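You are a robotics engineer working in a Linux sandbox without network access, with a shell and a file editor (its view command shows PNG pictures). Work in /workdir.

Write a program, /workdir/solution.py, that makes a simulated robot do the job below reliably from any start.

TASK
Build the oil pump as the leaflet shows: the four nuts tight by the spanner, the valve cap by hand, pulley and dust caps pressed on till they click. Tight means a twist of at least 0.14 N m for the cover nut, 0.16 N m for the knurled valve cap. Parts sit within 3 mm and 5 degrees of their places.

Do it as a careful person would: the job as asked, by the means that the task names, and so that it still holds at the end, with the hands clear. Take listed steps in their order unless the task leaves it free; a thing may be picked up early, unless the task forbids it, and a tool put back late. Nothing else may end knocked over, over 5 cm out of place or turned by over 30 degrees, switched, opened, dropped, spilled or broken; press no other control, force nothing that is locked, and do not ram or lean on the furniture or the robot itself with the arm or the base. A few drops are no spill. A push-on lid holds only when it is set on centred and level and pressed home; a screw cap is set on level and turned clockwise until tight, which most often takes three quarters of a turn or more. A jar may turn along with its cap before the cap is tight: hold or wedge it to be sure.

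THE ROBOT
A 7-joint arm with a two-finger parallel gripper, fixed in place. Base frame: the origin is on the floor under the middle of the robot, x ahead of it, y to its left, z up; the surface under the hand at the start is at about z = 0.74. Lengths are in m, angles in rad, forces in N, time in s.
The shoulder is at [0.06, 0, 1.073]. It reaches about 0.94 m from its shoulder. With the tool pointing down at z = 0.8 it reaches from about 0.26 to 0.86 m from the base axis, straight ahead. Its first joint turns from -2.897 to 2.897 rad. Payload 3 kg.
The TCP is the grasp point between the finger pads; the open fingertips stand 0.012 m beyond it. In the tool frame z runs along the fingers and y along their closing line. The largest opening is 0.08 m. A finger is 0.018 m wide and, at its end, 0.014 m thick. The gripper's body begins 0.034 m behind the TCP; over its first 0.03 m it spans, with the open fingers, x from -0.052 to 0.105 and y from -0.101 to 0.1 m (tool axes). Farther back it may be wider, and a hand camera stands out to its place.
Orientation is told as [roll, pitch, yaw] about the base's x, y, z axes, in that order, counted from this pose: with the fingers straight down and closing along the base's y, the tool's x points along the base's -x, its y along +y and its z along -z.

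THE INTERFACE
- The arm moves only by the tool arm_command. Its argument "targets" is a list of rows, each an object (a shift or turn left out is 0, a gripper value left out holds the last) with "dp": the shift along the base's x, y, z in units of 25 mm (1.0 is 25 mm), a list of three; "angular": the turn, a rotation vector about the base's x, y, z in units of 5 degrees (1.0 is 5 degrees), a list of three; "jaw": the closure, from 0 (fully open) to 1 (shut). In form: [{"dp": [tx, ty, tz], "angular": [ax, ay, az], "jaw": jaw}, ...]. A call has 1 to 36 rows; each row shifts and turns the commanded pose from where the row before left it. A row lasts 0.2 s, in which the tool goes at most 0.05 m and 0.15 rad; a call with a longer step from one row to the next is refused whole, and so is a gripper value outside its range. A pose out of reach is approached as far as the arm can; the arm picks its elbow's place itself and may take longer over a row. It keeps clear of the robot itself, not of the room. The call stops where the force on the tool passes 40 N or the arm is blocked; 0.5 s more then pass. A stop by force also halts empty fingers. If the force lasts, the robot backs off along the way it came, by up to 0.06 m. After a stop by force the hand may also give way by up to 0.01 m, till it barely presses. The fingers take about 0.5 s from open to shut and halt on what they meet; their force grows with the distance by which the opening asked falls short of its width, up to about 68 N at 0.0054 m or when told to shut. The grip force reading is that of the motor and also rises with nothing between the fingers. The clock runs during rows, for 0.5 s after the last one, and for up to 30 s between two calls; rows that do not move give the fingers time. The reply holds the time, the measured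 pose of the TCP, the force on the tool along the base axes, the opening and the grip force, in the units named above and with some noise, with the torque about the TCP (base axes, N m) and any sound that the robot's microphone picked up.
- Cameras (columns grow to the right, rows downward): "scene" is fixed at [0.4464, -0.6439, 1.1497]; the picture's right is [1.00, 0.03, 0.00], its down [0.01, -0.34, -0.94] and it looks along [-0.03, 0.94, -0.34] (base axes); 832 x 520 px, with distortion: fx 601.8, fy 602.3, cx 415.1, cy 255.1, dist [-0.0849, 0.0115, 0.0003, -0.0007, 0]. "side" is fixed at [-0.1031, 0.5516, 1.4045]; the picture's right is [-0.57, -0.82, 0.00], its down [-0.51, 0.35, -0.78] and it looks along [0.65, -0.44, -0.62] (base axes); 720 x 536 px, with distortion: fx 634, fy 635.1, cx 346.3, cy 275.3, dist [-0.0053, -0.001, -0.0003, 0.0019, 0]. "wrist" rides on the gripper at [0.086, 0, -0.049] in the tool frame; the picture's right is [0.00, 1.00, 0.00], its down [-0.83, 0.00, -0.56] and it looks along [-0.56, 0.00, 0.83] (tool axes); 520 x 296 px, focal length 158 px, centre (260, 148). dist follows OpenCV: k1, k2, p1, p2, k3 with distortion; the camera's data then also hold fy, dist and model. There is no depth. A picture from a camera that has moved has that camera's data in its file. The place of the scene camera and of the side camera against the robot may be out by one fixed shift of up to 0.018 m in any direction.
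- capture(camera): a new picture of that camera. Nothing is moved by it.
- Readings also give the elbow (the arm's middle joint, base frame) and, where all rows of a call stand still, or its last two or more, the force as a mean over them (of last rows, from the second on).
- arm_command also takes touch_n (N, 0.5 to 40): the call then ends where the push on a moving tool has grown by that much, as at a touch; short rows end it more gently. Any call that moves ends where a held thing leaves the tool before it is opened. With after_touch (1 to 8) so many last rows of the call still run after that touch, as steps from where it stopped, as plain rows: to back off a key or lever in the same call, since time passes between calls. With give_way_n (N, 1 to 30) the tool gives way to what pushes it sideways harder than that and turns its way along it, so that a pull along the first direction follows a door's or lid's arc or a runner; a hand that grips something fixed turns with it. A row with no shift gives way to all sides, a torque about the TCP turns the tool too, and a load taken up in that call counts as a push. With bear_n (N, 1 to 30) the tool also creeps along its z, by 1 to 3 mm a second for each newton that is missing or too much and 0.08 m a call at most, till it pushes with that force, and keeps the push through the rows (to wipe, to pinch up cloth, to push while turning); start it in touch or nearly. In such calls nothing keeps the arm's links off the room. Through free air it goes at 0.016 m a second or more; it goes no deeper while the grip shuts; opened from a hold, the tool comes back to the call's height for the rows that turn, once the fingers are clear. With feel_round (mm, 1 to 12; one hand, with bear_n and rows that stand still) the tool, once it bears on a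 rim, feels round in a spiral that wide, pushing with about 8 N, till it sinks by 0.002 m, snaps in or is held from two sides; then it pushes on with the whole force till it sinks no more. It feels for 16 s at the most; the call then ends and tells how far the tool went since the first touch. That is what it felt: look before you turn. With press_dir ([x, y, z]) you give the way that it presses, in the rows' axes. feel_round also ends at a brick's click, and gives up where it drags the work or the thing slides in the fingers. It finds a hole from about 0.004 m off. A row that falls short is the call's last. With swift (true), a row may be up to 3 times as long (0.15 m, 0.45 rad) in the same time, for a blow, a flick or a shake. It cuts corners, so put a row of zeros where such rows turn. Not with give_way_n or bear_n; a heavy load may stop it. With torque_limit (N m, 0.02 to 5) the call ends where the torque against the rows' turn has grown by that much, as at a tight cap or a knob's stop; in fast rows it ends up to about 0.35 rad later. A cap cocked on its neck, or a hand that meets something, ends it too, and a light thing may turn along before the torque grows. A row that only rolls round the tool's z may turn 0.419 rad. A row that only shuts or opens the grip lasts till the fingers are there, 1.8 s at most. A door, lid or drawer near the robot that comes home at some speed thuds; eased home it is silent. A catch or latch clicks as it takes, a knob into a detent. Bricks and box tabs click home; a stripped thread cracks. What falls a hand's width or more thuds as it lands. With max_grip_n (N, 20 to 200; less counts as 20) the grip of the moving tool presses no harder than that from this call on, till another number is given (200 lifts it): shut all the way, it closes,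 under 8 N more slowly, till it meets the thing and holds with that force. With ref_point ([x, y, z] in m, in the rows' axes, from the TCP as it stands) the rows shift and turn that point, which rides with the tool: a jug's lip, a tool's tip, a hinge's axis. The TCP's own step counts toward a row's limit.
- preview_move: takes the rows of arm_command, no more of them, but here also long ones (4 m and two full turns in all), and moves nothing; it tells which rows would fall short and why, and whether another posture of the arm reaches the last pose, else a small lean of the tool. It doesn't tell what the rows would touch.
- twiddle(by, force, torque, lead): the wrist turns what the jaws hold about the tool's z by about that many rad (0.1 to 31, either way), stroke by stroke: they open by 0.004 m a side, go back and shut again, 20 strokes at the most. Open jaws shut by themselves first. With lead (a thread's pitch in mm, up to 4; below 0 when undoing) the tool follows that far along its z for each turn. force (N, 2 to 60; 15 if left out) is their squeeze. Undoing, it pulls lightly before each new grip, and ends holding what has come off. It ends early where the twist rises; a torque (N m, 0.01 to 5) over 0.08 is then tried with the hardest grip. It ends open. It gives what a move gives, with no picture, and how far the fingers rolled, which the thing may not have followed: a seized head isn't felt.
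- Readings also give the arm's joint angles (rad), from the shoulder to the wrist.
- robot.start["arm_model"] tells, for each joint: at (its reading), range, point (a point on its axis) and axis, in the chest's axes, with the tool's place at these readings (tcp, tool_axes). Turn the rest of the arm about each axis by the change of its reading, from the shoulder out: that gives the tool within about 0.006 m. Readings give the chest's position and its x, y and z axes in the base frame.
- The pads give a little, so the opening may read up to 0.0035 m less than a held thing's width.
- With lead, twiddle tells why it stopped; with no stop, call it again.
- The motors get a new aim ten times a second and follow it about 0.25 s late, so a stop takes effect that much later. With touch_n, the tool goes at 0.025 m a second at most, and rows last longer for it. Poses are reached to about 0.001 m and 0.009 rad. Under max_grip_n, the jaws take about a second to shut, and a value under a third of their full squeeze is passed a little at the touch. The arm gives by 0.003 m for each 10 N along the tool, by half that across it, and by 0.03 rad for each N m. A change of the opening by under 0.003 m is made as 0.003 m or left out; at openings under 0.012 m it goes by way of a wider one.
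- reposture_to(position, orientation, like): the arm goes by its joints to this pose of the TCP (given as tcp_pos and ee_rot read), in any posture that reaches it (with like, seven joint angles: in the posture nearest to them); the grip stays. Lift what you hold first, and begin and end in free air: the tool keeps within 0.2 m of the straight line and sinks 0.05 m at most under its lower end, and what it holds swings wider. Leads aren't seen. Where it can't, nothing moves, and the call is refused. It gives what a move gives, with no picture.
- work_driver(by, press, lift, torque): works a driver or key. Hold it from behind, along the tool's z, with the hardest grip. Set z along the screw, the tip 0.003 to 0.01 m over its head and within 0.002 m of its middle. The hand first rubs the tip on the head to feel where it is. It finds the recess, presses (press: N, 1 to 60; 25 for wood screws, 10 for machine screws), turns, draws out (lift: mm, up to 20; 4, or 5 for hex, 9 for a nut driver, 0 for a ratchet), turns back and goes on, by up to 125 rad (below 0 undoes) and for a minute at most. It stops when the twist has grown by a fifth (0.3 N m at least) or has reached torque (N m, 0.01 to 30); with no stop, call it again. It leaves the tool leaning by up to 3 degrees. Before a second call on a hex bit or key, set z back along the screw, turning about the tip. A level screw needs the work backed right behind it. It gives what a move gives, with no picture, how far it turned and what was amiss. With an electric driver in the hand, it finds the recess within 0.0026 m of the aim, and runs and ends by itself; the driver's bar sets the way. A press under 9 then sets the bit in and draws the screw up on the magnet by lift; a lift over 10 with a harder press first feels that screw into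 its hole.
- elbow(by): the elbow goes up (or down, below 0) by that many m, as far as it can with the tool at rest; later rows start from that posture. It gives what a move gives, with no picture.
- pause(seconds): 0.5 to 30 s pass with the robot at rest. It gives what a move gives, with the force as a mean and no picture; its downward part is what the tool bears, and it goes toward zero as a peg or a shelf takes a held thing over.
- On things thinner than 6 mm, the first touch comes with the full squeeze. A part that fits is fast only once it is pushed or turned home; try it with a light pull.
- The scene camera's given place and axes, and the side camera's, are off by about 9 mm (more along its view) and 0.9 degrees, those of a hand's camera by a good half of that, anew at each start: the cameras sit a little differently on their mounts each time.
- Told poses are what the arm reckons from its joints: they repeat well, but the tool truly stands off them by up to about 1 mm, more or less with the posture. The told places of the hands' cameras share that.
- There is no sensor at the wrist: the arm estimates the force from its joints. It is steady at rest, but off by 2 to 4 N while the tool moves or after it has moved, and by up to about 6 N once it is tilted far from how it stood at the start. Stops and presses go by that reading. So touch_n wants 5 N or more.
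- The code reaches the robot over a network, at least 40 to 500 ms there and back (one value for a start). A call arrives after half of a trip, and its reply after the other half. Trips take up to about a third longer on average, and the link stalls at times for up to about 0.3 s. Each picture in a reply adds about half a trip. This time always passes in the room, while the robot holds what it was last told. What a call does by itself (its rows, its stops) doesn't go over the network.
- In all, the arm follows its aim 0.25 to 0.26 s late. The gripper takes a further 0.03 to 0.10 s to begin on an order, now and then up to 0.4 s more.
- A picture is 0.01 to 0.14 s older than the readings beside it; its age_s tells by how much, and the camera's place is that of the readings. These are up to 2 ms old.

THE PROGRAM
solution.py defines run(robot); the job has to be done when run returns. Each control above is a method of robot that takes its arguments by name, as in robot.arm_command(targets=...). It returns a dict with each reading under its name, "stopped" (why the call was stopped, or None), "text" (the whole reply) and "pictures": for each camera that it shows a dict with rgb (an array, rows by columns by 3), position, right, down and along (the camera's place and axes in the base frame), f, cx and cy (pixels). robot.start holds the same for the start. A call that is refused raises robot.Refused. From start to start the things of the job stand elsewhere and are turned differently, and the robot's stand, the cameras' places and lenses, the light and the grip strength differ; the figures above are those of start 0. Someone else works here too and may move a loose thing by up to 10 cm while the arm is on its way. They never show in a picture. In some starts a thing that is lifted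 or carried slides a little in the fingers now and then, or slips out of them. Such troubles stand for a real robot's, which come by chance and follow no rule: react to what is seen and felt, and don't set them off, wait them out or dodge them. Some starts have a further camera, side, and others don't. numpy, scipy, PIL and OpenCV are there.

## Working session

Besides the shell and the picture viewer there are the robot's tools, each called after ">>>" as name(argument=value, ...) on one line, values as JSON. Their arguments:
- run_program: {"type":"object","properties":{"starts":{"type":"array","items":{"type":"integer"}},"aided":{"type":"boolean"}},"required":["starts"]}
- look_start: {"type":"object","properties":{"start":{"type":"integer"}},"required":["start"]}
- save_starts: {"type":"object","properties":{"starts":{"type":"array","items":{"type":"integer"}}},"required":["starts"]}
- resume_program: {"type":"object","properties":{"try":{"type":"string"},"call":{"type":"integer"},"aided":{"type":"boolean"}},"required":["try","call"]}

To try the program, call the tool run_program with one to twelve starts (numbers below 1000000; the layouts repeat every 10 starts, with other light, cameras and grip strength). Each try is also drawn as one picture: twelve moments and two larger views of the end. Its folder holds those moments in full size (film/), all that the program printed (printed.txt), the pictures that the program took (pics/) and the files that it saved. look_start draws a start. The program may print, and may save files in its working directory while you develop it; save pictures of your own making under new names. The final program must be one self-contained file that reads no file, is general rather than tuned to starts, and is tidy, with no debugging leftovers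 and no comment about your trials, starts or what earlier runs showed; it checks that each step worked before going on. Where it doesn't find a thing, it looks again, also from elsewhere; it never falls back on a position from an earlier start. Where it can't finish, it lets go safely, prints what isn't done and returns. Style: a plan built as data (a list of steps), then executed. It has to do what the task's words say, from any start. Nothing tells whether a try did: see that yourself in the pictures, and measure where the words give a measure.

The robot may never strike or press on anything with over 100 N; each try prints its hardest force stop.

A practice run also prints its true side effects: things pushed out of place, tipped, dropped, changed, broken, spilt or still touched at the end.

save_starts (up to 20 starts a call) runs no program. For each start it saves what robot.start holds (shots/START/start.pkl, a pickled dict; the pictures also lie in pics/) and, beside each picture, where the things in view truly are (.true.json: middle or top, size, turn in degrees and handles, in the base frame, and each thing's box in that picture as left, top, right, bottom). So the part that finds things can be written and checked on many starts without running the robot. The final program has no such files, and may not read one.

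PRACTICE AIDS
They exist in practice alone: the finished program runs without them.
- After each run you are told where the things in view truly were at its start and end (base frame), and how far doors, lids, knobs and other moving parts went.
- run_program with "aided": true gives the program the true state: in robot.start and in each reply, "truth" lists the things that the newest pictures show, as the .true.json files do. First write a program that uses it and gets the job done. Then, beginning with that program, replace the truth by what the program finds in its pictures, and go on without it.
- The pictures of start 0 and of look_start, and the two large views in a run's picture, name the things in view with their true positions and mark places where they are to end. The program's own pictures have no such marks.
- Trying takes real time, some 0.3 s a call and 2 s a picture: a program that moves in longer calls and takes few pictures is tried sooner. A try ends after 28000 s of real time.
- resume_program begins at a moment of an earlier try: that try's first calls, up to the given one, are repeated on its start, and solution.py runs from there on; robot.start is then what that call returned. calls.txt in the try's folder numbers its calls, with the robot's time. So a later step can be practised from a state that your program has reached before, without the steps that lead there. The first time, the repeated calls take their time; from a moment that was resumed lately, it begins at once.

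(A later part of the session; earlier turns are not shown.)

```bash
cd /workdir && cat src/g_hand.py src/f_grips.py
```

```text
# ---------------------------------------------------------------- looking, taking and letting go

SURE, LIKELY = 0.55, 0.3        # how well a thing has to match: at once, or when nothing matches better


class Worker:
    """Finds things and handles them."""

    def __init__(self, robot, plan):
        self.robot, self.arm, self.eye = robot, Arm(robot), Eye()
        self.plan = plan
        self.bench = None
        self.held, self.hold = None, None   # the thing in the hand and its pose in the hand's frame
        self.opening = 0.0                  # how wide the fingers were before they took it
        self.bench_views, self.pump_views = [], []      # kept to see later what has changed

    def look(self):
        picture = self.robot.capture(camera='wrist')['pictures']['wrist']
        return View(self.eye, picture, self.arm.pose, self.arm.width, self.bench.snapshot() if self.bench else [])

    def outline(self, width):
        """Points on the hand and on what it holds."""
        return np.vstack([hand_points(width)] + ([carry(self.hold, self.held.shape.rims)] if self.held else []))

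    def free_heights(self, poses, width):
        """For each pose, the least height from its own up at which the hand and its load are well clear."""
        heights, points = np.array([pose[2, 3] for pose in poses]), self.outline(width)
        tight = np.arange(len(poses) if self.bench else 0)
        while len(tight) and heights[tight].max() < BENCH + 350:
            tight = tight[self.bench.room([at_height(poses[k], heights[k] - 10) for k in tight], points) < 8]
            heights[tight] += 6
        return heights

    def clear_of_things(self, pose):
        return at_height(pose, self.free_heights([pose], self.arm.width)[0])

    def move(self, goal, width=None):
        """Goes to a pose over whatever is in the way; a load is carried gently, and no higher than it has to be."""
        arm = self.arm
        if width is not None:
            arm.go(self.clear_of_things(arm.aim))
        path, ends = [arm.aim] + between(arm.aim, goal, 20, 0.12), [arm.aim[2, 3], goal[2, 3]]
        heights = self.free_heights([at_height(pose, min(ends)) for pose in path], width or arm.width)
        heights[[0, -1]] = np.maximum(heights[[0, -1]], ends)
        if self.held:
            heights = maximum_filter1d(heights, 3)
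            heights = np.minimum(np.maximum.accumulate(heights), np.maximum.accumulate(heights[::-1])[::-1])
            path = [at_height(pose, height) for pose, height in zip(path, heights)]
        else:
            path = [at_height(pose, heights.max()) for pose in (arm.aim, goal)]
        up, down = path[0][2, 3] > ends[0] + 1, path[-1][2, 3] > ends[1] + 1
        if not arm.go(*path[:1] * 2 * int(up), *path[1:-1], *path[-1:] * 2 * int(down), goal,
                      width=width, step=25 if self.held else 45, rest=1):
            raise Trouble(f'the arm was stopped on its way: {arm.stopped}')

    def look_from(self, pose):
        self.move(self.clear_of_things(within_reach(pose)))
        return self.look()

    def look_at(self, place, height, back, aside=0.0):
        """A view of a place from a height over the bench, with the camera on the robot's side."""
        return self.look_from(frame(*place[:2, 3], height, bearing(place)) @ frame(back, aside))

    def spot_pump(self, view, centre, half, step):
        pump = Map([view], centre, half, half, step).search(PUMP, stances(PUMP, BENCH, step), 1)[0]
        return fit([view], pump, (10, 10, 10, 0, 0, 0.1))

    def find_pump(self):
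        """Looks round from high up till the pump shows, then from close by to be sure."""
        for radius in (390, 520):
            for degrees in (20, 55, -15, 90, -50, -85):
                view = self.look_from(frame(*SHOULDER[:2], BENCH + 320, rad(degrees)) @ frame(radius))
                pump = self.spot_pump(view, view.hand @ frame(70), 300, 3.0)
                if pump.score > 0.4:
                    view = self.look_from(at_height(pump.pose, BENCH + 135) @ frame(0, 20, 0, np.pi / 2))
                    pump = self.spot_pump(view, pump.pose, 40, 1.5)
                    if pump.score > 0.47:
                        return Thing(PUMP, at_height(pump.pose, BENCH))
        raise Trouble('the pump is not to be seen')

    def calibrate(self, pump):
        """Finds where the camera sits on the hand, by looking at the pump from several sides."""
        views = []
        for degrees in (90, 65, 20, 115, 170, 220, 265):
            pose = pump.pose @ frame(0, 0, 125, rad(degrees)) @ frame(25)
            if abs(wrist(pose)) < rad(160):
                views.append(self.look_from(pose))
                fit(views, pump, (5, 5, 0, 0, 0, 0.05), reaches=(8, 6, 4, 3, 2) if len(views) == 1 else (4, 3, 2),
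                    mount_leeway=(6, 6, 6, 0.01, 0.01, 0.01))
        balance(views, pump)
        return views

    def survey(self, pump):
        """Views that cover the bench."""
        x, y, half_x, half_y = AREA
        columns = span(70 - half_x, half_x - 70, 140)
        return [self.look_from(pump.pose @ frame(x + a, y + b, 130, np.pi / 2))
                for k, b in enumerate(span(half_y - 40, 100 - half_y, 100)) for a in columns[::(-1) ** k]]

    def watch_pump(self):
        """Renews the views of the pump, as long as no part is astray."""
        if not self.missing():
            self.pump_views = [self.look_from(self.bench.on_pump(x, y + 86, 137, 90))
                               for x, y in ((-60, 45), (70, 45), (70, -60), (-60, -60))]

    def look_round(self, step):
        """Finds the pump, the furniture and the parts."""
        self.bench = None
        pump = self.find_pump()
        close = self.calibrate(pump)
        views = self.survey(pump)
        fit(close + nearest_views(views, pump, 4), pump, (5, 5, 0, 0, 0, 0.05), reaches=(4, 3, 2, 1.5, 1.5),
            mount_leeway=(6, 6, 6, 0.02, 0.02, 0.02))
        if pump.score < 0.6:
            raise Trouble('the camera could not be set on the pump')
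        bench = Bench(pump)
        bench.find_furniture(views)
        self.bench = bench
        self.take_stock(views, close)

    def take_stock(self, views, more=()):
        """Finds the missing parts in a survey by their looks alone, and keeps its views."""
        self.bench.take_stock([*views, *more], self.missing())
        self.seek([*views, *more], LIKELY)
        self.bench_views = views
        for view in views:
            view.things = self.bench.snapshot()

    def missing(self):
        """The parts whose places are not known."""
        parts = [step.shape for step in self.plan if step.shape]
        for thing in self.bench.loose + self.bench.built + [self.held] * bool(self.held):
            parts.remove(thing.shape)
        return parts

    def seek(self, views, least):
        """Takes a close look wherever the views may show a missing part, and accepts the best match if it will do."""
        for shape in self.missing():
            seen = []
            for thing in self.bench.candidates(views, shape):
                self.inspect(thing)
                if thing.score > least:
                    seen.append(thing)
                if thing.score > SURE:
                    break
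            self.bench.loose += sorted(seen, key=lambda thing: thing.score)[-1:]

    def search(self, place=None):
        """Looks for what has changed round a place, or all over the bench; tells whether every part is found."""
        earlier = self.pump_views + self.bench_views
        if place is not None:
            nearest = sorted(earlier, key=lambda view: apart(view.hand @ frame(-50), place))[:9]
            earlier = [view for view in earlier if view in nearest]
        views = [self.look_from(view.hand).compare(view) for view in earlier]
        for thing in self.bench.doubtful(views, self.bench.loose):
            self.confirm(thing)
        self.seek(views, LIKELY if place is None else SURE)
        return not self.missing()

    def inspect(self, thing):
        """Fits a thing to fresh close views and returns them."""
        height, place = thing.top + max(45, 2 * thing.shape.radius - 50), frame(*thing.middle)
        spots = [(50, 45), (50, -45), (70, 0)] if thing.askew else [(70, 0)]
        views = [self.look_at(place, height, *spot) for spot in spots]
        if thing.askew and not thing.shape.flat:
            self.bench.reorient(views, thing)
            if thing.score < SURE:
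                self.bench.reorient(views, thing)
        else:
            refit(views, thing, self.bench.besides(thing), spins=4)
        self.bench.stand(thing)
        return views

    def confirm(self, thing):
        """Fresh views of a loose thing; none if it has left its place, and then it counts as missing."""
        least = np.clip(0.7 * thing.score, LIKELY, SURE - 0.1 * thing.askew)
        views = self.inspect(thing)
        if thing.score > least:
            return views
        self.bench.loose.remove(thing)
        return []

    def visit(self, thing):
        """Fresh views of a loose thing; none, after a search for it, if it has left its place."""
        views = self.confirm(thing)
        if not views:
            print(f'the {thing.shape.name} has left its place')
            self.search(thing.pose) or self.search()
        return views

    def unchanged(self, view, *ignored):
        """Whether the loose things in a view are still in their places; any doubt is looked into."""
        things = [thing for thing in self.bench.loose if thing not in ignored]
        return all(self.visit(thing) for thing in self.bench.doubtful([view], things))

    def find(self, shape):
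        """A loose thing of that kind and fresh views of it."""
        for _ in range(4):
            if not any(thing.shape is shape for thing in self.bench.loose):
                self.take_stock(self.survey(self.bench.pump))
            things = [thing for thing in self.bench.loose if thing.shape is shape]
            if not things:
                break
            thing = min(things, key=lambda thing: apart(thing.pose, self.bench.pump.pose))
            self.arm.straighten()
            views = self.visit(thing)
            if views and self.unchanged(views[-1], thing):
                return thing, views
        raise Trouble(f'no {shape.name} is to be seen')

    def take(self, thing, views, grasp, opening=None):
        """Takes a thing up, after a last look from just above it. With an opening given, any hold will do."""
        arm, grip = self.arm, GRIPS[thing.shape]
        self.opening = opening or grip.opening
        least, most = (5, opening) if opening else (grip.width - 3.2, grip.width + 2.2)
        over = frame(z=self.depth(thing, thing.pose @ grasp) + 4)
        hover = frame(z=14) @ over @ thing.pose @ grasp
        self.bench.shunned.append(thing.pose @ grasp)
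        self.move(hover, self.opening)
        last = self.look()
        if not self.unchanged(last):
            raise Trouble('things have been moved')
        if arm.pose is not last.hand:
            self.move(hover)
        refit(views + [last], thing, self.bench.besides(thing))
        goal = thing.pose @ grasp
        arm.settle(over @ goal, 0.5)
        arm.go(frame(z=-2 * (thing.shape is GASKET)) @ goal, step=4, touch_n=7, rest=1)
        if arm.height > goal[2, 3] + 1.5:
            raise Trouble(f'the fingers met something on their way to the {thing.shape.name}')
        hold = inverse(grasp)
        hold[[0, 2], 3] = (inverse(arm.pose) @ thing.pose)[[0, 2], 3]
        arm.go(width=0, max_grip_n=grip.force, rest=1, loaded=True)
        if not least < arm.width < most:
            arm.go(width=self.opening)
            raise Trouble(f'the fingers did not close well on the {thing.shape.name}')
        self.bench.shunned.clear()
        self.bench.loose.remove(thing)
        self.held, self.hold, arm.least_width = thing, hold, least - 0.3
        arm.rise(16, loaded=True)

    @staticmethod
    def depth(thing, hand):
        """How far the fingertips reach down past the thing's top."""
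        return max(thing.top - carry(hand, [(-9, 0, -12), (9, 0, -12)])[:, 2].min(), 0)

    def set_down(self, goal):
        """Leaves the held thing at a pose."""
        self.move(frame(z=12) @ goal @ inverse(self.hold))
        self.check_hold()
        self.arm.go(frame(z=0.3) @ goal @ inverse(self.hold), step=2, touch_n=6, rest=1)
        thing = self.let_go()
        self.bench.loose.append(thing)
        return thing

    def put_down(self, stood=None):
        """Leaves the held thing on a free spot of the bench: upright, or as given but turned to be taken again."""
        thing, grasp = self.held, inverse(self.hold)
        thing.pose = self.arm.pose @ self.hold
        stood = stance(thing.shape, grasp) if stood is None else stood
        stood = thing.shape.resting(self.hold) if stood is None else stood
        lying = tilt_of(stood) > 1
        tolls, goals = zip(*[(toll, spot @ frame(yaw=rad(a)) @ stood) for toll, spot in self.bench.free_spots(thing) for a in ANY_TURN])
        tolls = np.add(tolls, [abs(wrist(goal @ grasp) - wrist(self.arm.pose)) / 4 for goal in goals])
        if lying or thing.shape is SPANNER:
            again = [frame(*carry(goal, [0, 0, thing.shape.height])[:2], BENCH + 9, np.arctan2(*goal[1::-1, 2]) + np.pi)
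                     @ turned(y=rad(-25)) @ frame(9, 0, 10) if lying else goal @ frame(z=14) for goal in goals]
            tolls += np.minimum(self.bench.effort(again, hand_points(self.opening)), 20)
        points = np.vstack([hand_points(self.opening), carry(self.hold, thing.shape.rims)])
        total, best = self.bench.easiest([frame(z=2) @ goal @ grasp for goal in goals], tolls, points)
        if total == np.inf:
            raise Trouble(f'there is no room to put the {thing.shape.name} down')
        self.set_down(goals[best])
        thing.askew = lying
        thing.pose = goals[best] if lying else frame(*thing.pose[:2, 3], BENCH, yaw_of(thing.pose))

    def set_free(self, thing, views):
        """Moves a thing that is hemmed in or lies askew to where it can be taken properly. One on its head is laid down."""
        topple = rad(75) * (tilt_of(thing.pose) > rad(125))
        grasp = None if topple else rough_grasp(self.bench, thing)
        if grasp is not None:
            self.take(thing, views, grasp)
            return self.put_down()
        choice = any_grasp(self.bench, thing, topple) or topple and any_grasp(self.bench, thing, topple := 0)
        if not choice:
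            return self.drag(thing)
        self.take(thing, views, *choice)
        hand = frame(*-self.arm.pose[:3, 3]) @ self.arm.pose @ turned(y=topple)
        lies = thing.shape.resting(hand @ frame(*-self.hold[:3, 3]) @ self.hold)
        lack = 0.35 - carry(lies @ inverse(self.hold), hand_points(self.opening))[:, 2].min()
        return self.put_down(frame(z=max(lack, 0.7)) @ lies)

    def drag(self, thing):
        """Draws a thing that cannot be grasped out of its corner, with a fingertip pressed lightly on its top."""
        arm, (opening, hand, shift) = self.arm, drag_way(self.bench, thing)
        self.move(frame(z=12) @ hand, opening)
        arm.settle(frame(z=5) @ hand, 0.5)
        arm.go(frame(z=-4) @ hand, step=1.5, touch_n=6)
        arm.go(frame(*shift) @ arm.aim, step=2, bear_n=6, press_dir=[0, 0, -1])
        arm.rise(20)
        self.bench.shunned.append(hand)
        thing.pose, thing.askew = frame(*shift) @ thing.pose, True

    def check_hold(self):
        """Looks at how a plate or the spanner sits in the fingers, and takes note if it has slid."""
        view, shape = self.look(), self.held.shape
        guesses = [Thing(shape, view.hand @ frame(x, 0, z) @ turned(y=pitch) @ self.hold)
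                   for x in range(-8, 9, 2) for z in (0, -3) for pitch in rad(np.arange(-10, 11, 2))]
        seen = best_fit([view], guesses, (2, 0.3, 2, 0.01, 0.05, 0.01), axes=view.hand)
        slide = np.linalg.norm(seen.middle - Thing(shape, view.hand @ self.hold).middle)
        if seen.score > 0.6 and (shape is SPANNER or shape.flat and slide > 1.2):
            self.hold = inverse(view.hand) @ seen.pose
        return seen

    def release(self):
        """Notes that the hand no longer holds its thing, and where that was."""
        thing, self.held, self.arm.least_width = self.held, None, -np.inf
        thing.pose = self.arm.pose @ self.hold
        return thing

    def let_go(self):
        """Opens the fingers where they are and lifts them clear."""
        thing = self.release()
        self.arm.go(width=self.opening, rest=1)
        self.arm.rise(self.depth(thing, self.arm.pose) + 8)
        return thing


# ---------------------------------------------------------------- how things are held

ANY_TURN, ACROSS = range(0, 360, 15), range(0, 360, 180)


@dataclass(frozen=True)
class Grip:
    lows: tuple                 # how far over the thing's foot the fingertips may end
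    top: float                  # where its sides end
    width: float
    force: float = 60.0
    turns: range = ANY_TURN     # the turns of the hand against the thing that give a sound hold, in degrees
    spare: float = 6.0          # how much wider the fingers open
    shifts: tuple = (0,)        # how far from its middle it may be held

    @property
    def opening(self):
        return self.width + self.spare

    def sound(self):
        """Grasps fit for building, each with a toll. A grasp is the hand's pose in the thing's frame."""
        return [(1.25 * k + abs(shift) / 12, frame(shift, 0, low + 12 * np.cos(tilt) + 9 * abs(np.sin(tilt))) @ turned(y=tilt))
                for tilt in rad([0, 12, -12, 22, -22, 30, -30]) for k, low in enumerate(self.lows) for shift in self.shifts]

    def rough(self):
        """Grasps that will do for a short way: near the top, slanted, with the pads' edges."""
        return [((x / 4.5) ** 2 + max(self.top / 2, 6) / depth + abs(shift) / 12,
                 frame(shift, 0, max(self.top - depth / 2, min(depth, self.top) / 2 + 0.6)) @ turned(y=tilt)
                 @ frame(x, 0, 12 - min(depth, self.top) / 2))
                for tilt in rad(np.arange(-80, 81, 10)) for depth in (5, 8, 14) for x in (0, -3.5, 3.5, -6.5, 6.5)
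                for shift in self.shifts]


PLATE = dict(turns=ACROSS, spare=10, shifts=(0, -15, 15))
GRIPS = {
    BUSH: Grip((10, 12.5), 18, 18), DOWEL: Grip((27, 29.5), 42, 8),
    LONG_GEAR: Grip((60, 62.5), 78, 12, 200), SHORT_GEAR: Grip((35, 37.5), 46, 12, 200),
    CHAMBER: Grip((4, 6.5), 20, 58, 200, **PLATE), GASKET: Grip((-1, 0.6), 2, 58, 20, **PLATE),
    COVER: Grip((2, 4.5), 12, 58, 200, **PLATE), NUT: Grip((2.4, 4.9), 11, 13, 40, range(30, 390, 60), 7),
    PISTON: Grip((9,), 16, 12, 40), SPRING: Grip((15, 17.5), 23, 12, 20), VALVE_CAP: Grip((3, 5.5), 17, 26.8, 200),
    SEAL: Grip((4,), 10, 22, 30), PULLEY: Grip((2.5, 5), 16, 44, 200, spare=8), DUST_CAP: Grip((2.5, 5), 14.5, 18, 30),
    SPANNER: Grip((-2, 0.6), 6, 13.6, 200, range(1), 10)}


def stance(shape, grasp):
    """How a thing so held can be stood on a level top: upright, or leaning too little to fall over."""
    points, axis = hand_points(GRIPS[shape].opening), np.cross(grasp[:3, 2], [0, 0, 1]) / np.sin(tilt_of(grasp) + 1e-9)
    for lean in [0] if shape.flat else span(0, 0.6 * np.arctan(2 * shape.solids[0][4] / shape.height), 0.07):
        pose = shape.resting(turned(*lean * axis))
        lack = max(0.35 - carry(pose @ grasp, points)[:, 2].min(), 0)
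        if tilt_of(pose @ grasp) < rad(65) and lack <= 5 * shape.flat:
            return frame(z=lack) @ pose
    return None


def rough_grasp(bench, thing):
    """The best grasp by which a thing in a corner or on its side can be stood up, which may swap its ends."""
    shape, grip, options = thing.shape, GRIPS[thing.shape], []
    points, ends = hand_points(grip.opening), [thing.pose]
    if shape.even and tilt_of(thing.pose) > 0.9:
        ends.append(thing.pose @ frame(z=shape.height) @ turned(y=np.pi))
    for toll, grasp in grip.rough():
        stood = stance(shape, grasp)
        if stood is None or shape.gap(carry(grasp, points)).min() < 1:
            continue
        toll += 8 * tilt_of(stood) + max(tilt_of(stood @ grasp) - rad(50), 0) / rad(4)
        for pose in ends:
            turns = ACROSS if shape.flat else np.arange(0, 360, 7.5)
            if tilt_of(pose) > 0.5 and not shape.flat:
                turns = np.degrees(np.arctan2(pose[2, 1], pose[2, 0])) + np.array([0, 180, 15, -15, 165, 195])
            options += [(toll + min(abs(wrap(a - np.array(grip.turns), 360)).min() / 20, 2) ** 2,
                         pose, frame(yaw=rad(a)) @ grasp) for a in turns]
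    total, best = bench.easiest([pose @ grasp for _, pose, grasp in options], [toll for toll, _, _ in options], points, thing)
    if total > 24:
        return None
    _, thing.pose, grasp = options[best]
    return grasp


def any_grasp(bench, thing, topple):
    """The best grasp, with its opening, that just gets hold of a thing and lets the hand pitch on by an angle."""
    shape, options, skin = thing.shape, {}, carry(thing.pose, thing.shape.skin)
    spots = [(0, 0, z) for z in {2.5, shape.height - 2.5, min(shape.height / 2, 23)}]
    turns = [frame(yaw=yaw) for yaw in rad(np.arange(0, 360, 10))]
    if shape.flat:
        spots = [(k * shape.radius, 0, shape.height / 2 + z) for k in (0, -0.3, 0.3, -0.6, 0.6) for z in (0, 4, -4)]
        x, y, z = thing.pose[:3, 1]
        turns = [frame(yaw=np.arctan2(-x, y)) @ turned(x=k * np.arcsin(z)) @ frame(yaw=yaw)
                 for k in (0, 0.25, 0.5, 0.75, 1) for yaw in (0, np.pi)]
    pads = [(x, depth) for x in (0, -3.5, 3.5, -6.5, 6.5) for depth in (2.5, 5)]
    for spot, turn, tilt, (x, depth) in product(carry(thing.pose, spots), turns, span(rad(-55), rad(55) - topple, rad(10)), pads):
        hand = frame(*spot) @ turn @ turned(y=tilt) @ frame(x, 0, 12 - depth)
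        points = carry(inverse(hand), skin)
        points = points[(abs(points[:, 0]) < 10) & (points[:, 2] > -13)]
        pinched = points[(points[:, 2] > -10.5) & (points[:, 2] < 6), 1]
        if len(pinched) and np.ptp(points[:, 1]) < min(np.ptp(pinched) + 6, 72):
            across, slant = points[:, 1], np.arcsin(min(abs(hand[:3, 1] @ thing.pose[:3, 2]), 1))
            toll = ((x / 4.5) ** 2 + 3 / depth + 4 * np.sin(2 * slant) ** 2 + np.ptp(across) / 20
                    + np.linalg.norm(spot - thing.middle) / max(shape.radius / 3, 5))
            hand = hand @ frame(0, (across.min() + across.max()) / 2)
            options.setdefault(2 * np.ceil(np.ptp(across) / 2) + 4, []).append((hand, toll))
    choices = [(*bench.easiest(*zip(*group), hand_points(opening), thing), opening) for opening, group in options.items()]
    total, best, opening = min(choices, default=(np.inf, 0, 0))
    return (inverse(thing.pose) @ options[opening][best][0], opening) if total < 22 else None


def drag_way(bench, thing):
    """An opening, a pose that puts a fingertip on top of a thing, and a level shift that draws it toward the open."""
    others, skin = bench.besides(thing), carry(thing.pose, thing.shape.skin) + [0, 0, 1]
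    spots = thinned(thing.paint()[0][1], 4) if thing.shape.flat else [np.r_[thing.middle[:2], thing.top - 1]]
    tips = [(frame(*spot, yaw) @ turned(y=tilt) @ frame(np.sign(tilt) * (x - 9), 0, 12), x / 2)
            for spot, yaw, tilt, x in product(spots, rad(ANY_TURN), rad(np.arange(-50, 51, 10)), (0, 4))]
    shifts, touching = [30 * frame(yaw=yaw)[:3, 0] for yaw in rad(ANY_TURN)], min(gaps(skin, others).min(), 0) - 1
    for shift in sorted(shifts, key=lambda shift: -gaps(thing.middle + shift + [[0, 0, 12]], others, 60)[0]):
        if min(gaps(skin + k * shift, others).min() for k in span(0, 1, 0.1)) < touching:
            continue
        for opening, sides in ((2, (0, -11, 11)), (80, (-43, 43, -51, 51))):
            hands, tolls = zip(*[(tip @ frame(0, side), toll) for tip, toll in tips for side in sides])
            points = hand_points(opening)
            effort = bench.effort(hands, points, thing) + tolls
            for k in np.argsort(effort)[:min(np.isfinite(effort).sum(), 60)]:
                if bench.effort([frame(*part * shift) @ hands[k] for part in span(0, 1, 0.2)], points, thing).max() < np.inf:
                    return opening, hands[k], shift
    raise Trouble(f'there is no room to take the {thing.shape.name}')


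def sound_grasp(bench, thing, step, goal):
    """The grasp that suits both ends of a step best and the thing's pose at the far end, or None."""
    grip, least, best = GRIPS[thing.shape], 14.0, None
    points = hand_points(grip.opening)
    for toll, grasp in grip.sound() if tilt_of(thing.pose) < 0.1 else ():
        if toll + 2 * (tilt_of(grasp) / rad(24)) ** 2 + 1.2 > least:
            continue
        picks = bench.effort([thing.pose @ frame(yaw=rad(a)) @ grasp for a in grip.turns], points, thing)
        places = bench.effort([goal @ frame(yaw=rad(b)) @ grasp for b in ANY_TURN], points, thing)
        places = np.max([np.roll(places, k) for k in range(step.twist // 15 + 1)], axis=0)
        for a, pick in zip(grip.turns, picks):
            for b, place in zip(ANY_TURN, places):
                if (b - a) % step.period == 0 and pick < 6.5 and toll + pick + place < least:
                    least, best = toll + pick + place, (frame(yaw=rad(a)) @ grasp, goal @ frame(yaw=rad(b - a)))
    return best


@dataclass(frozen=True)
class Step:
    name: str
    action: callable
    shape: Shape = None
    place: tuple = (0, 0)
    seat: float = 0.0           # the height of the part's foot when it is home,
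    entry: float = 0.0          # where it first meets the pump,
    release: float = 0.0        # and where the fingers let it go
    period: int = 15            # the turn in degrees after which it fits again
    twist: int = 0              # how far it is turned before the fingers first open
```

```bash
cd /workdir && cat src/a_geometry.py src/b_shapes.py src/d_arm.py
```

```text
"""Builds the oil pump with the wrist camera as the only eye.

Lengths are in mm and angles in rad. Poses are 4 x 4 matrices in the base frame. The hand frame
sits at the TCP with z up the fingers, y along their closing line and the camera on its -x side.
The pump frame sits on the bench under the gear bores, +x toward the valve, the ports at -y.
"""
from dataclasses import dataclass, field
from itertools import product

import cv2
import numpy as np
from scipy.ndimage import maximum_filter1d
from scipy.spatial.transform import Rotation

BENCH = 740.0
SHOULDER = np.array([60.0, 0.0, 1073.0])
rad = np.radians


class Trouble(Exception):
    """A step did not come out as it should."""


# ---------------------------------------------------------------- poses

def frame(x=0.0, y=0.0, z=0.0, yaw=0.0):
    c, s = np.cos(yaw), np.sin(yaw)
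    return np.array([[c, -s, 0, x], [s, c, 0, y], [0, 0, 1, z], [0, 0, 0, 1.0]])


def turned(x=0.0, y=0.0, z=0.0):
    pose = np.eye(4)
    pose[:3, :3] = Rotation.from_rotvec([x, y, z]).as_matrix()
    return pose


def inverse(pose):
    out = np.eye(4)
    out[:3, :3] = pose[:3, :3].T
    out[:3, 3] = -pose[:3, 3] @ pose[:3, :3]
    return out


def carry(pose, points):
    return np.asarray(points, float) @ pose[:3, :3].T + pose[:3, 3]


def wrap(angle, period=2 * np.pi):
    return (angle + period / 2) % period - period / 2


def yaw_of(pose):
    return np.arctan2(pose[1, 0] - pose[0, 1], pose[0, 0] + pose[1, 1])


def tilt_of(pose):
    return np.arccos(np.clip(pose[2, 2], -1, 1))


def turn_between(a, b):
    return Rotation.from_matrix(b[:3, :3] @ a[:3, :3].T).as_rotvec()


def apart(a, b):
    """Level distance between two poses."""
    return np.hypot(*(a[:2, 3] - b[:2, 3]))


def at_height(pose, z):
    return frame(z=z - pose[2, 3]) @ pose


# ---------------------------------------------------------------- what the things look like

def span(a, b, spacing):
    return np.linspace(a, b, int(np.ceil(abs(b - a) / spacing)) + 1)


def grid(xs, ys, zs):
    return np.stack(np.meshgrid(xs, ys, zs), -1).reshape(-1, 3)


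def thinned(points, most):
    return points[::1 + len(points) // most]


def ring(r, z, x=0.0, y=0.0, arc=(0, 360)):
    """Points on a level circle, each with its tangent."""
    angle = rad(arc[1] - arc[0])
    n = int(np.clip(angle * r / 2.2, 2 * angle, 5 * angle))
    a = rad(arc[0]) + (np.arange(n) + 0.5) * angle / n
    return np.c_[x + r * np.cos(a), y + r * np.sin(a), np.full(n, z), -np.sin(a), np.cos(a), 0 * a]


def line(a, b, z, spacing=5.0):
    a, b = np.array(a, float), np.array(b, float)
    length = np.linalg.norm(b - a)
    n = max(1, round(length / spacing))
    points = a + (b - a) * (np.arange(n)[:, None] + 0.5) / n
    return np.c_[points, np.full(n, z), np.tile(np.r_[(b - a) / length, 0], (n, 1))]


def rectangle(hx, hy, corner, z, x=0.0, y=0.0, spacing=5.0):
    ax, ay = hx - corner, hy - corner
    return np.vstack([line((x - ax, y + s * hy), (x + ax, y + s * hy), z, spacing) for s in (-1, 1)]
                     + [line((x + s * hx, y - ay), (x + s * hx, y + ay), z, spacing) for s in (-1, 1)])


def moved(pose, edges):
    return np.c_[carry(pose, edges[:, :3]), edges[:, 3:] @ pose[:3, :3].T]


def around(edges, count):
    return np.vstack([moved(frame(yaw=k * 2 * np.pi / count), edges) for k in range(count)])


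def box(x, y, z0, z1, hx, hy, corner=0.0):
    return x, y, z0, z1, hx, hy, corner


def rod(r, z0, z1, x=0.0, y=0.0):
    return box(x, y, z0, z1, r, r, r)


def box_gap(points, x, y, z0, z1, hx, hy, corner):
    """How far points are from a box, below zero inside. Heights are surer, so they count threefold."""
    dx, dy = abs(points[..., 0] - x) - (hx - corner), abs(points[..., 1] - y) - (hy - corner)
    level = np.hypot(np.maximum(dx, 0), np.maximum(dy, 0)) + np.minimum(np.maximum(dx, dy), 0) - corner
    return np.maximum(level, 3 * np.maximum(z0 - points[..., 2], points[..., 2] - z1))


@dataclass(eq=False)
class Shape:
    """A kind of thing, standing upright on its origin."""
    name: str
    solids: list                # upright boxes with rounded corners
    edges: list                 # edges that show in a picture
    paint: list                 # (colour, points that have it)
    period: float = 0.0         # the turn after which it looks the same; 0 if it is round
    usual: float = 0.85         # how well its edges and colours match in a plain view
    perch: float = 0.0          # its height over a board where it has a hole or rests there
    holes: list = ()
    even: bool = False          # whether it is the same upside down

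    def __post_init__(self):
        self.edges = np.vstack(self.edges)
        x, y, _, top, hx, hy, corner = np.array(self.solids, float).T
        self.height = top.max()
        self.radius = (np.hypot(abs(x) + hx - corner, abs(y) + hy - corner) + corner).max()
        self.flat = self.radius > 30
        self.rims, self.skin = self.girths(999), self.girths(3)
        self.corners = grid(*np.c_[self.rims.min(0), self.rims.max(0)])
        inside = grid(*[span(a + 1, b - 1, 2.5) for a, b in np.clip(self.corners[[0, -1]].T, -100, 100)])
        self.core = thinned(np.random.default_rng(0).permutation(inside[self.gap(inside) < -0.9]), 80)
        self.flank = np.vstack([ring(hx - 1.5, z) for _, _, z0, z1, hx, _, _ in self.solids
                                for z in span(z0 + 3, z1 - 3, 12)])

    def girths(self, spacing):
        """Points round its solids, at levels that far apart at the most."""
        return np.vstack([(ring(r, z, x, y) if r == hx else rectangle(hx, hy, 0, z, x, y))[:, :3]
                          for x, y, z0, z1, hx, hy, r in self.solids for z in span(z0, z1, spacing)])

    def gap(self, points):
        nearest = np.min([box_gap(points, *solid) for solid in self.solids], 0)
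        return np.max([nearest] + [-box_gap(points, *hole) for hole in self.holes], 0)

    def resting(self, turn):
        """Its pose when so turned, with its middle over the origin and its lowest point at height 0."""
        pose = turn @ frame(z=-self.height / 2)
        return frame(z=-carry(pose, self.rims)[:, 2].min()) @ pose

    def outline(self, eye):
        """The edges, with the sides and feet of the round middle parts as they show from an eye."""
        edges, distance = [self.edges], np.hypot(*eye[:2])
        for x, y, z0, z1, hx, _, r in self.solids:
            if x == y == 0 and r == hx and distance > r + 0.3 * abs(eye[2] - z1):
                z = span(z0 + 2, z1 - 2, 3)
                for a in np.arctan2(eye[1], eye[0]) + np.arccos(r / distance) * np.array([-1, 1]):
                    edges.append(np.c_[np.outer(z * 0 + r, [np.cos(a), np.sin(a)]), z, 0 * z, 0 * z, z * 0 + 1])
                edges.append(ring(r, z0 + 0.5))
        return np.vstack(edges)


@dataclass(eq=False)
class Thing:
    shape: Shape
    pose: np.ndarray
    score: float = 0.0
    askew: bool = False         # whether it is anything but upright at a known height

    @property
    def middle(self):
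        return carry(self.pose, [0, 0, self.shape.height / 2])

    @property
    def top(self):
        return carry(self.pose, self.shape.rims)[:, 2].max()

    def same(self, other):
        return self.shape is other.shape and np.linalg.norm(self.middle - other.middle) < 2

    def edges(self, eye):
        return moved(self.pose, self.shape.outline(carry(inverse(self.pose), eye)))

    def paint(self):
        flank = [self.shape.flank] if tilt_of(self.pose) > 0.6 and not self.shape.flat else []
        return [(colour, carry(self.pose, np.vstack([points] + flank)[:, :3])) for colour, points in self.shape.paint]

    def gap(self, points):
        return self.shape.gap(carry(inverse(self.pose), points).astype(np.float32))


def gaps(points, things, most=10.0):
    """The gap from each point to the bench or the nearest of the things, up to a limit."""
    nearest = np.minimum(3 * (points[..., 2] - BENCH), most)
    x, y, z = np.moveaxis(points, -1, 0).copy()
    if not x.size:
        return nearest
    west, east, south, north = x.min(), x.max(), y.min(), y.max()
    for thing in things:
        (a, b), reach = thing.pose[:2, 3].tolist(), thing.shape.radius + thing.shape.height + most
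        if west - reach < a < east + reach and south - reach < b < north + reach:
            corners = carry(thing.pose, thing.shape.corners)
            low, high = corners.min(0) - most, corners.max(0) + most
            close = (x > low[0]) & (x < high[0]) & (y > low[1]) & (y < high[1]) & (z < high[2])
            if close.any():
                nearest[close] = np.minimum(nearest[close], thing.gap(points[close]))
    return nearest


AREA = (15, -10, 410, 220)      # middle and half size of the bench's part that is searched, in the pump frame
PLATE_TOP, BOARD_TOP = 10, 14
PUMP_LEVELS = (22, 32, 40, 47, 53, 61, 74, 82, 104)
LEAFLET_LEAN = rad(25)
STUDS = [(42, 19), (-42, -19), (-42, 19), (42, -19)]
VALVE = (81.7, 0)
PORTS = [(22, -50.2), (-22, -50.2)]


def flange(z):
    return ([rectangle(54, 29, 9, z)] + [ring(4.7, z, x, y) for x, y in STUDS]
            + [ring(4.4, z, x) for x in (-42, 42)])


def pocket(z):
    return [ring(18.1, z, 15, arc=(-120, 120)), ring(18.1, z, -15, arc=(60, 300))]


def gear(name, top, end):
    tooth = [line((13, s * 2), (17.4, s * 0.9), 32.7, 2.2) for s in (-1, 1)]
    tooth += [ring(12, 32.7, arc=(0, 30)), ring(17.6, 32.7, arc=(-15, 15))]
    return Shape(name, [rod(6, 0, top), rod(17, 13, 32.5)], [around(np.vstack(tooth), 12), ring(end, top - 1)],
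                 [('grey', ring(9.5, 33)), ('grey', ring(2, top))], rad(30), 0.42, -10, even=top < 50)


def board(name, hx, hy):
    return Shape(name, [box(0, 0, 0, 14, hx, hy, 4)], [rectangle(hx, hy, 8, 14, spacing=12)],
                 [('wood', rectangle(hx - 7, hy - 7, 0, 14, spacing=40))], np.pi)


PUMP = Shape(
    'pump',
    [box(14, -10, 0, 10, 100, 62, 6), box(0, 0, 10, 40, 54, 29, 8), box(0, -45, 10, 22, 37.8, 17),
     box(62, 0, 10, 32, 12, 10), rod(14, 10, 44, *VALVE), rod(9.5, 44, 53, *VALVE)]
    + [rod(4, 40, 83, *p) for p in STUDS] + [rod(9.5, 22, 29, *p) for p in PORTS] + [rod(6, 29, 38, *p) for p in PORTS]
    + [rod(7.5, 10, 16, x, y) for x in (-74, 102) for y in (-60, 40)],
    [rectangle(100, 62, 8, 10, 14, -10, 8), rectangle(54, 29.1, 9, 40), ring(6.65, 53, *VALVE), ring(9.4, 53, *VALVE),
     line((-37, -61.8), (37, -61.8), 22)] + [line((x, -61), (x, -33), 22) for x in (-37.8, 37.8)]
    + [ring(9.1, 40, x) for x in (-15, 15)] + [ring(4.05, 40, x) for x in (-42, 42)]
    + [ring(3.75, 38, *p) for p in PORTS] + [ring(2.95, 83, *p) for p in STUDS],
    [('blue', rectangle(7, 9, 0, 22, 0, -48)), ('grey', rectangle(30, 19, 0, 40, spacing=15))], 2 * np.pi, 0.75,
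    holes=[rod(6.7, 20, 99, *VALVE), rod(9.2, 22, 99, -15), rod(9.2, 22, 99, 15)])
WIDE_BOARD = board('wide board', 115, 160)
NARROW_BOARD = board('narrow board', 100, 160)
LEAFLET = Shape('leaflet', [box(0, 40, 0, 300, 600, 40)], [line((-200, 0), (200, 0), 0, 12)],
                [('paper', line((-200, 6), (200, 6), 0, 40))], 2 * np.pi)
BUSH = Shape('bush', [rod(9, 0, 18)], [ring(9, 16.9), ring(6.5, 17.3)], [('bronze', ring(7.7, 18))], even=True)
DOWEL = Shape('dowel', [rod(4, 0, 42)], [ring(3.9, 41)], [('grey', ring(1.5, 42))], usual=0.73, perch=-10, even=True)
CHAMBER = Shape('chamber', [box(0, 0, 0, 20, 54, 29, 8)], flange(20) + pocket(20),
                [('grey', rectangle(30, 24, 22, 20))], np.pi, holes=[box(0, 0, -9, 99, 32, 12, 12)])
LONG_GEAR = gear('long gear', 78, 5)
SHORT_GEAR = gear('short gear', 46, 6)
GASKET = Shape('gasket', [box(0, 0, 0, 2, 54, 29, 8)], flange(1.7) + pocket(1.7),
               [('copper', rectangle(30, 24, 22, 2))], np.pi, perch=12, holes=CHAMBER.holes)
COVER = Shape('cover', [box(0, 0, 0, 12, 54, 29, 8), rod(14, 12, 21, -15), rod(11.7, 12, 17.5, 15)],
              flange(12) + [ring(14, 21, -15), ring(11.3, 21, -15), ring(11.7, 16, 15)],
              [('blue', rectangle(30, 24, 22, 12))], 2 * np.pi)
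NUT = Shape('nut', [rod(7.2, 0, 11)], [around(line((6.5, -3), (6.5, 3), 10.6, 2), 6), ring(4, 11)],
            [('grey', ring(5.4, 11))], rad(60), 0.72, even=True)
PISTON = Shape('piston', [rod(6, 0, 16)], [ring(5.9, 14.7)], [('grey', ring(3, 16))], usual=0.74, even=True)
SPRING = Shape('spring', [rod(6, 0, 23)], [ring(5.8, 22), ring(3.5, 22.7)], [('green', ring(4.7, 23))],
               usual=0.72, even=True)
VALVE_CAP = Shape('valve cap', [rod(13.4, 0, 17)], [ring(12.6, 16.6), ring(9.5, 0)], [('brass', ring(8, 17))], usual=0.68)
SEAL = Shape('seal', [rod(11, 0, 10)], [ring(11, 9.2), ring(6.4, 9.5)], [('black', ring(8.7, 10))],
             usual=0.7, even=True)
PULLEY = Shape('pulley', [rod(22, 0, 16)], [ring(22, 15.6), ring(5.1, 16)], [('grey', ring(14, 16))])
DUST_CAP = Shape('dust cap', [rod(9, 0, 14.5)], [ring(9, 13.8), ring(6.2, 0)], [('red', ring(5, 14.5))], usual=0.9)

# The spanner's origin is under the middle of its shank, its open jaw at +x.
JAW = frame(62.85, 2.45, 4, rad(15))
SPANNER = Shape(
    'spanner', [box(-14, 0, 2, 6, 66, 6.5), rod(10.3, 0, 8.7, -88), rod(14.9, 1.5, 6.5, 61.3, 2)],
    [ring(7.24, 8.7, -88), ring(10.24, 8.7, -88, arc=(45, 315)),
     ring(14.85, 6.5, 61.3, 1.98, (55, 140)), ring(14.85, 6.5, 61.3, 1.98, (-135, -25))]
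    + [line((-74, s * 5.9), (44, s * 7.1), 5) for s in (-1, 1)]
    + [moved(JAW, line((-3, s * 6.8), (9, s * 6.8), 2.5, 2)) for s in (-1, 1)],
    [('grey', line((-70, 0), (50, 0), 6, 10))], 2 * np.pi, perch=10)


# ---------------------------------------------------------------- moving

def bearing(pose):
    return np.arctan2(pose[1, 3] - SHOULDER[1], pose[0, 3] - SHOULDER[0])


def wrist(pose):
    """How far the last joint stands from the middle of its range."""
    return wrap(yaw_of(pose) - bearing(pose) - np.pi / 4)


def stretch(pose):
    """Distance from the shoulder to the wrist, which is 719 with the arm straight."""
    x, y, z = carry(inverse(pose), SHOULDER)
    return np.hypot(np.hypot(x, y) - 88, z - 207)


def within_reach(pose, nearest=310):
    """The pose, drawn toward the robot or pushed from it as far as is needed."""
    out = np.array([np.cos(bearing(pose)), np.sin(bearing(pose)), 0])
    while stretch(pose) > 690:
        pose = frame(*-5 * out) @ pose
    while np.hypot(*pose[:2, 3]) < nearest:
        pose = frame(*5 * out) @ pose
    return pose


def between(a, b, step, turn):
    """Evenly spaced poses from a to b that turn the way the wrist can."""
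    spin = wrist(b) - wrist(a) + wrap(bearing(b) - bearing(a))
    lean_a, lean_b = (turn_between(np.eye(4), frame(yaw=-yaw_of(pose)) @ pose) for pose in (a, b))
    shift = b[:3, 3] - a[:3, 3]
    count = int(np.ceil(max(1, np.linalg.norm(shift) / step, np.hypot(spin, np.linalg.norm(lean_b - lean_a)) / turn)))
    return [frame(*a[:3, 3] + k * shift, yaw_of(a) + k * spin) @ turned(*lean_a + k * (lean_b - lean_a))
            for k in np.arange(1, count + 1) / count]


def strain(pose):
    """How awkward a pose is for the arm: 0 if it is easy, infinite if it is out of reach."""
    turn, reach, tilt = abs(wrist(pose)), stretch(pose), tilt_of(pose)
    if turn > rad(155) or reach > 712 or tilt > rad(66) or np.hypot(*pose[:2, 3]) < 270:
        return np.inf
    outward = -np.degrees(np.arcsin(pose[:2, 2] @ [np.cos(bearing(pose)), np.sin(bearing(pose))]))
    return (2 * (turn / rad(155)) ** 6 + max(reach - 690, 0) / 8 + max(220 - reach, 0) / 25 + (tilt / rad(24)) ** 2
            + max(outward - max(reach / 5 - 27, 25), 0) / 3)


class Arm:
    """Sends poses as rows and keeps track of the pose that the robot aims at."""

    def __init__(self, robot):
        self.robot, self.sounds = robot, []
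        self.least_width = -np.inf      # under this opening the fingers have lost their load
        self.note(robot.start)
        self.aim = self.pose.copy()

    def note(self, reply):
        self.reply = reply
        self.pose = frame(*np.multiply(reply['tcp_pos'], 1000))
        self.pose[:3, :3] = Rotation.from_euler('xyz', reply['ee_rot']).as_matrix()
        self.width = reply['gripper_width'] * 1000
        self.force = np.array(reply.get('mean force', reply['contact_force']))
        self.torque = np.array(reply['torque'])
        self.stopped = reply.get('stopped') or next((key for key in reply if key.startswith('out of reach')), '')
        if reply.get('heard'):
            self.sounds.append(str(reply['heard']))

    @property
    def height(self):
        return self.pose[2, 3]

    def go(self, *goals, width=None, step=45.0, turn=0.14, rest=0, loaded=False, **options):
        """Sets the fingers, goes through the goals and tells whether it got there without a stop."""
        path = [self.aim] * (1 if width is None else 2)
        for goal in goals:
            path += between(path[-1], goal, step, turn)
        path += [path[-1]] * rest
        rows = [{'dp': ((b[:3, 3] - a[:3, 3]) / 25).tolist(), 'angular': (turn_between(a, b) / rad(5)).tolist()}
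                for a, b in zip(path, path[1:])]
        if width is not None:
            rows[0]['jaw'] = float(1 - min(width, 80) / 80)
        for first in range(0, len(rows), 36):
            self.note(self.robot.arm_command(targets=rows[first:first + 36], **options))
            if self.stopped:
                break
        self.aim = path[-1].copy()
        if self.stopped or 'bear_n' in options:
            self.aim = self.pose.copy()
        elif not loaded:
            self.trust_reading()
        if 'left the tool' in self.stopped and self.least_width > 0:
            self.least_width = np.inf
        if self.width < self.least_width:
            raise Trouble('the part has slipped out of the fingers')
        return not self.stopped

    def trust_reading(self):
        """The robot's own aim creeps under load, so ours is drawn toward the pose that it reads."""
        shift, turn = self.pose[:3, 3] - self.aim[:3, 3], turn_between(self.aim, self.pose)
        place = self.aim[:3, 3] + shift * max(0.3, 1 - 0.7 / (np.linalg.norm(shift) + 1e-9))
        self.aim = turned(*turn * max(0.3, 1 - 0.007 / (np.linalg.norm(turn) + 1e-9))) @ self.aim
        self.aim[:3, 3] = place

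    def settle(self, goal, tolerance=0.3):
        """Gets rid of the last error in free air; each small hop frees the joints from their friction."""
        self.go(goal, step=15, rest=1)
        for _ in range(3):
            if apart(self.pose, goal) < tolerance and np.linalg.norm(turn_between(self.pose, goal)) < 0.007:
                return
            self.trust_reading()
            self.go(frame(z=6) @ goal, goal, rest=1)

    def rise(self, by, **options):
        return self.go(frame(z=by) @ self.aim, step=20, **options)

    def bear(self, force, rest=8, **options):
        self.go(rest=rest, bear_n=force, press_dir=[0, 0, -1], **options)
        self.aim[2, 3] -= 0.3 * max(self.force[2], 0)

    def straighten(self):
        """Unfolds an arm that is stuck or whose elbow has strayed, so that the joints have their whole range."""
        if 'out of reach' in self.stopped:
            self.go(frame(*np.multiply(15, [np.cos(bearing(self.aim)), np.sin(bearing(self.aim))])) @ self.aim)
        elif abs(self.reply['joint angles'][2]) < 0.5:
            return
        self.go(within_reach(at_height(self.aim, max(self.aim[2, 3], BENCH + 220)), 420))
        try:
            self.note(self.robot.reposture_to(
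                position=(self.aim[:3, 3] / 1000).tolist(),
                orientation=Rotation.from_matrix(self.aim[:3, :3]).as_euler('xyz').tolist(),
                like=[bearing(self.aim), 0.0, 0.0, 2.2, 0.0, 0.7, -wrist(self.aim) - np.pi / 4]))
        except self.robot.Refused:
            pass
```

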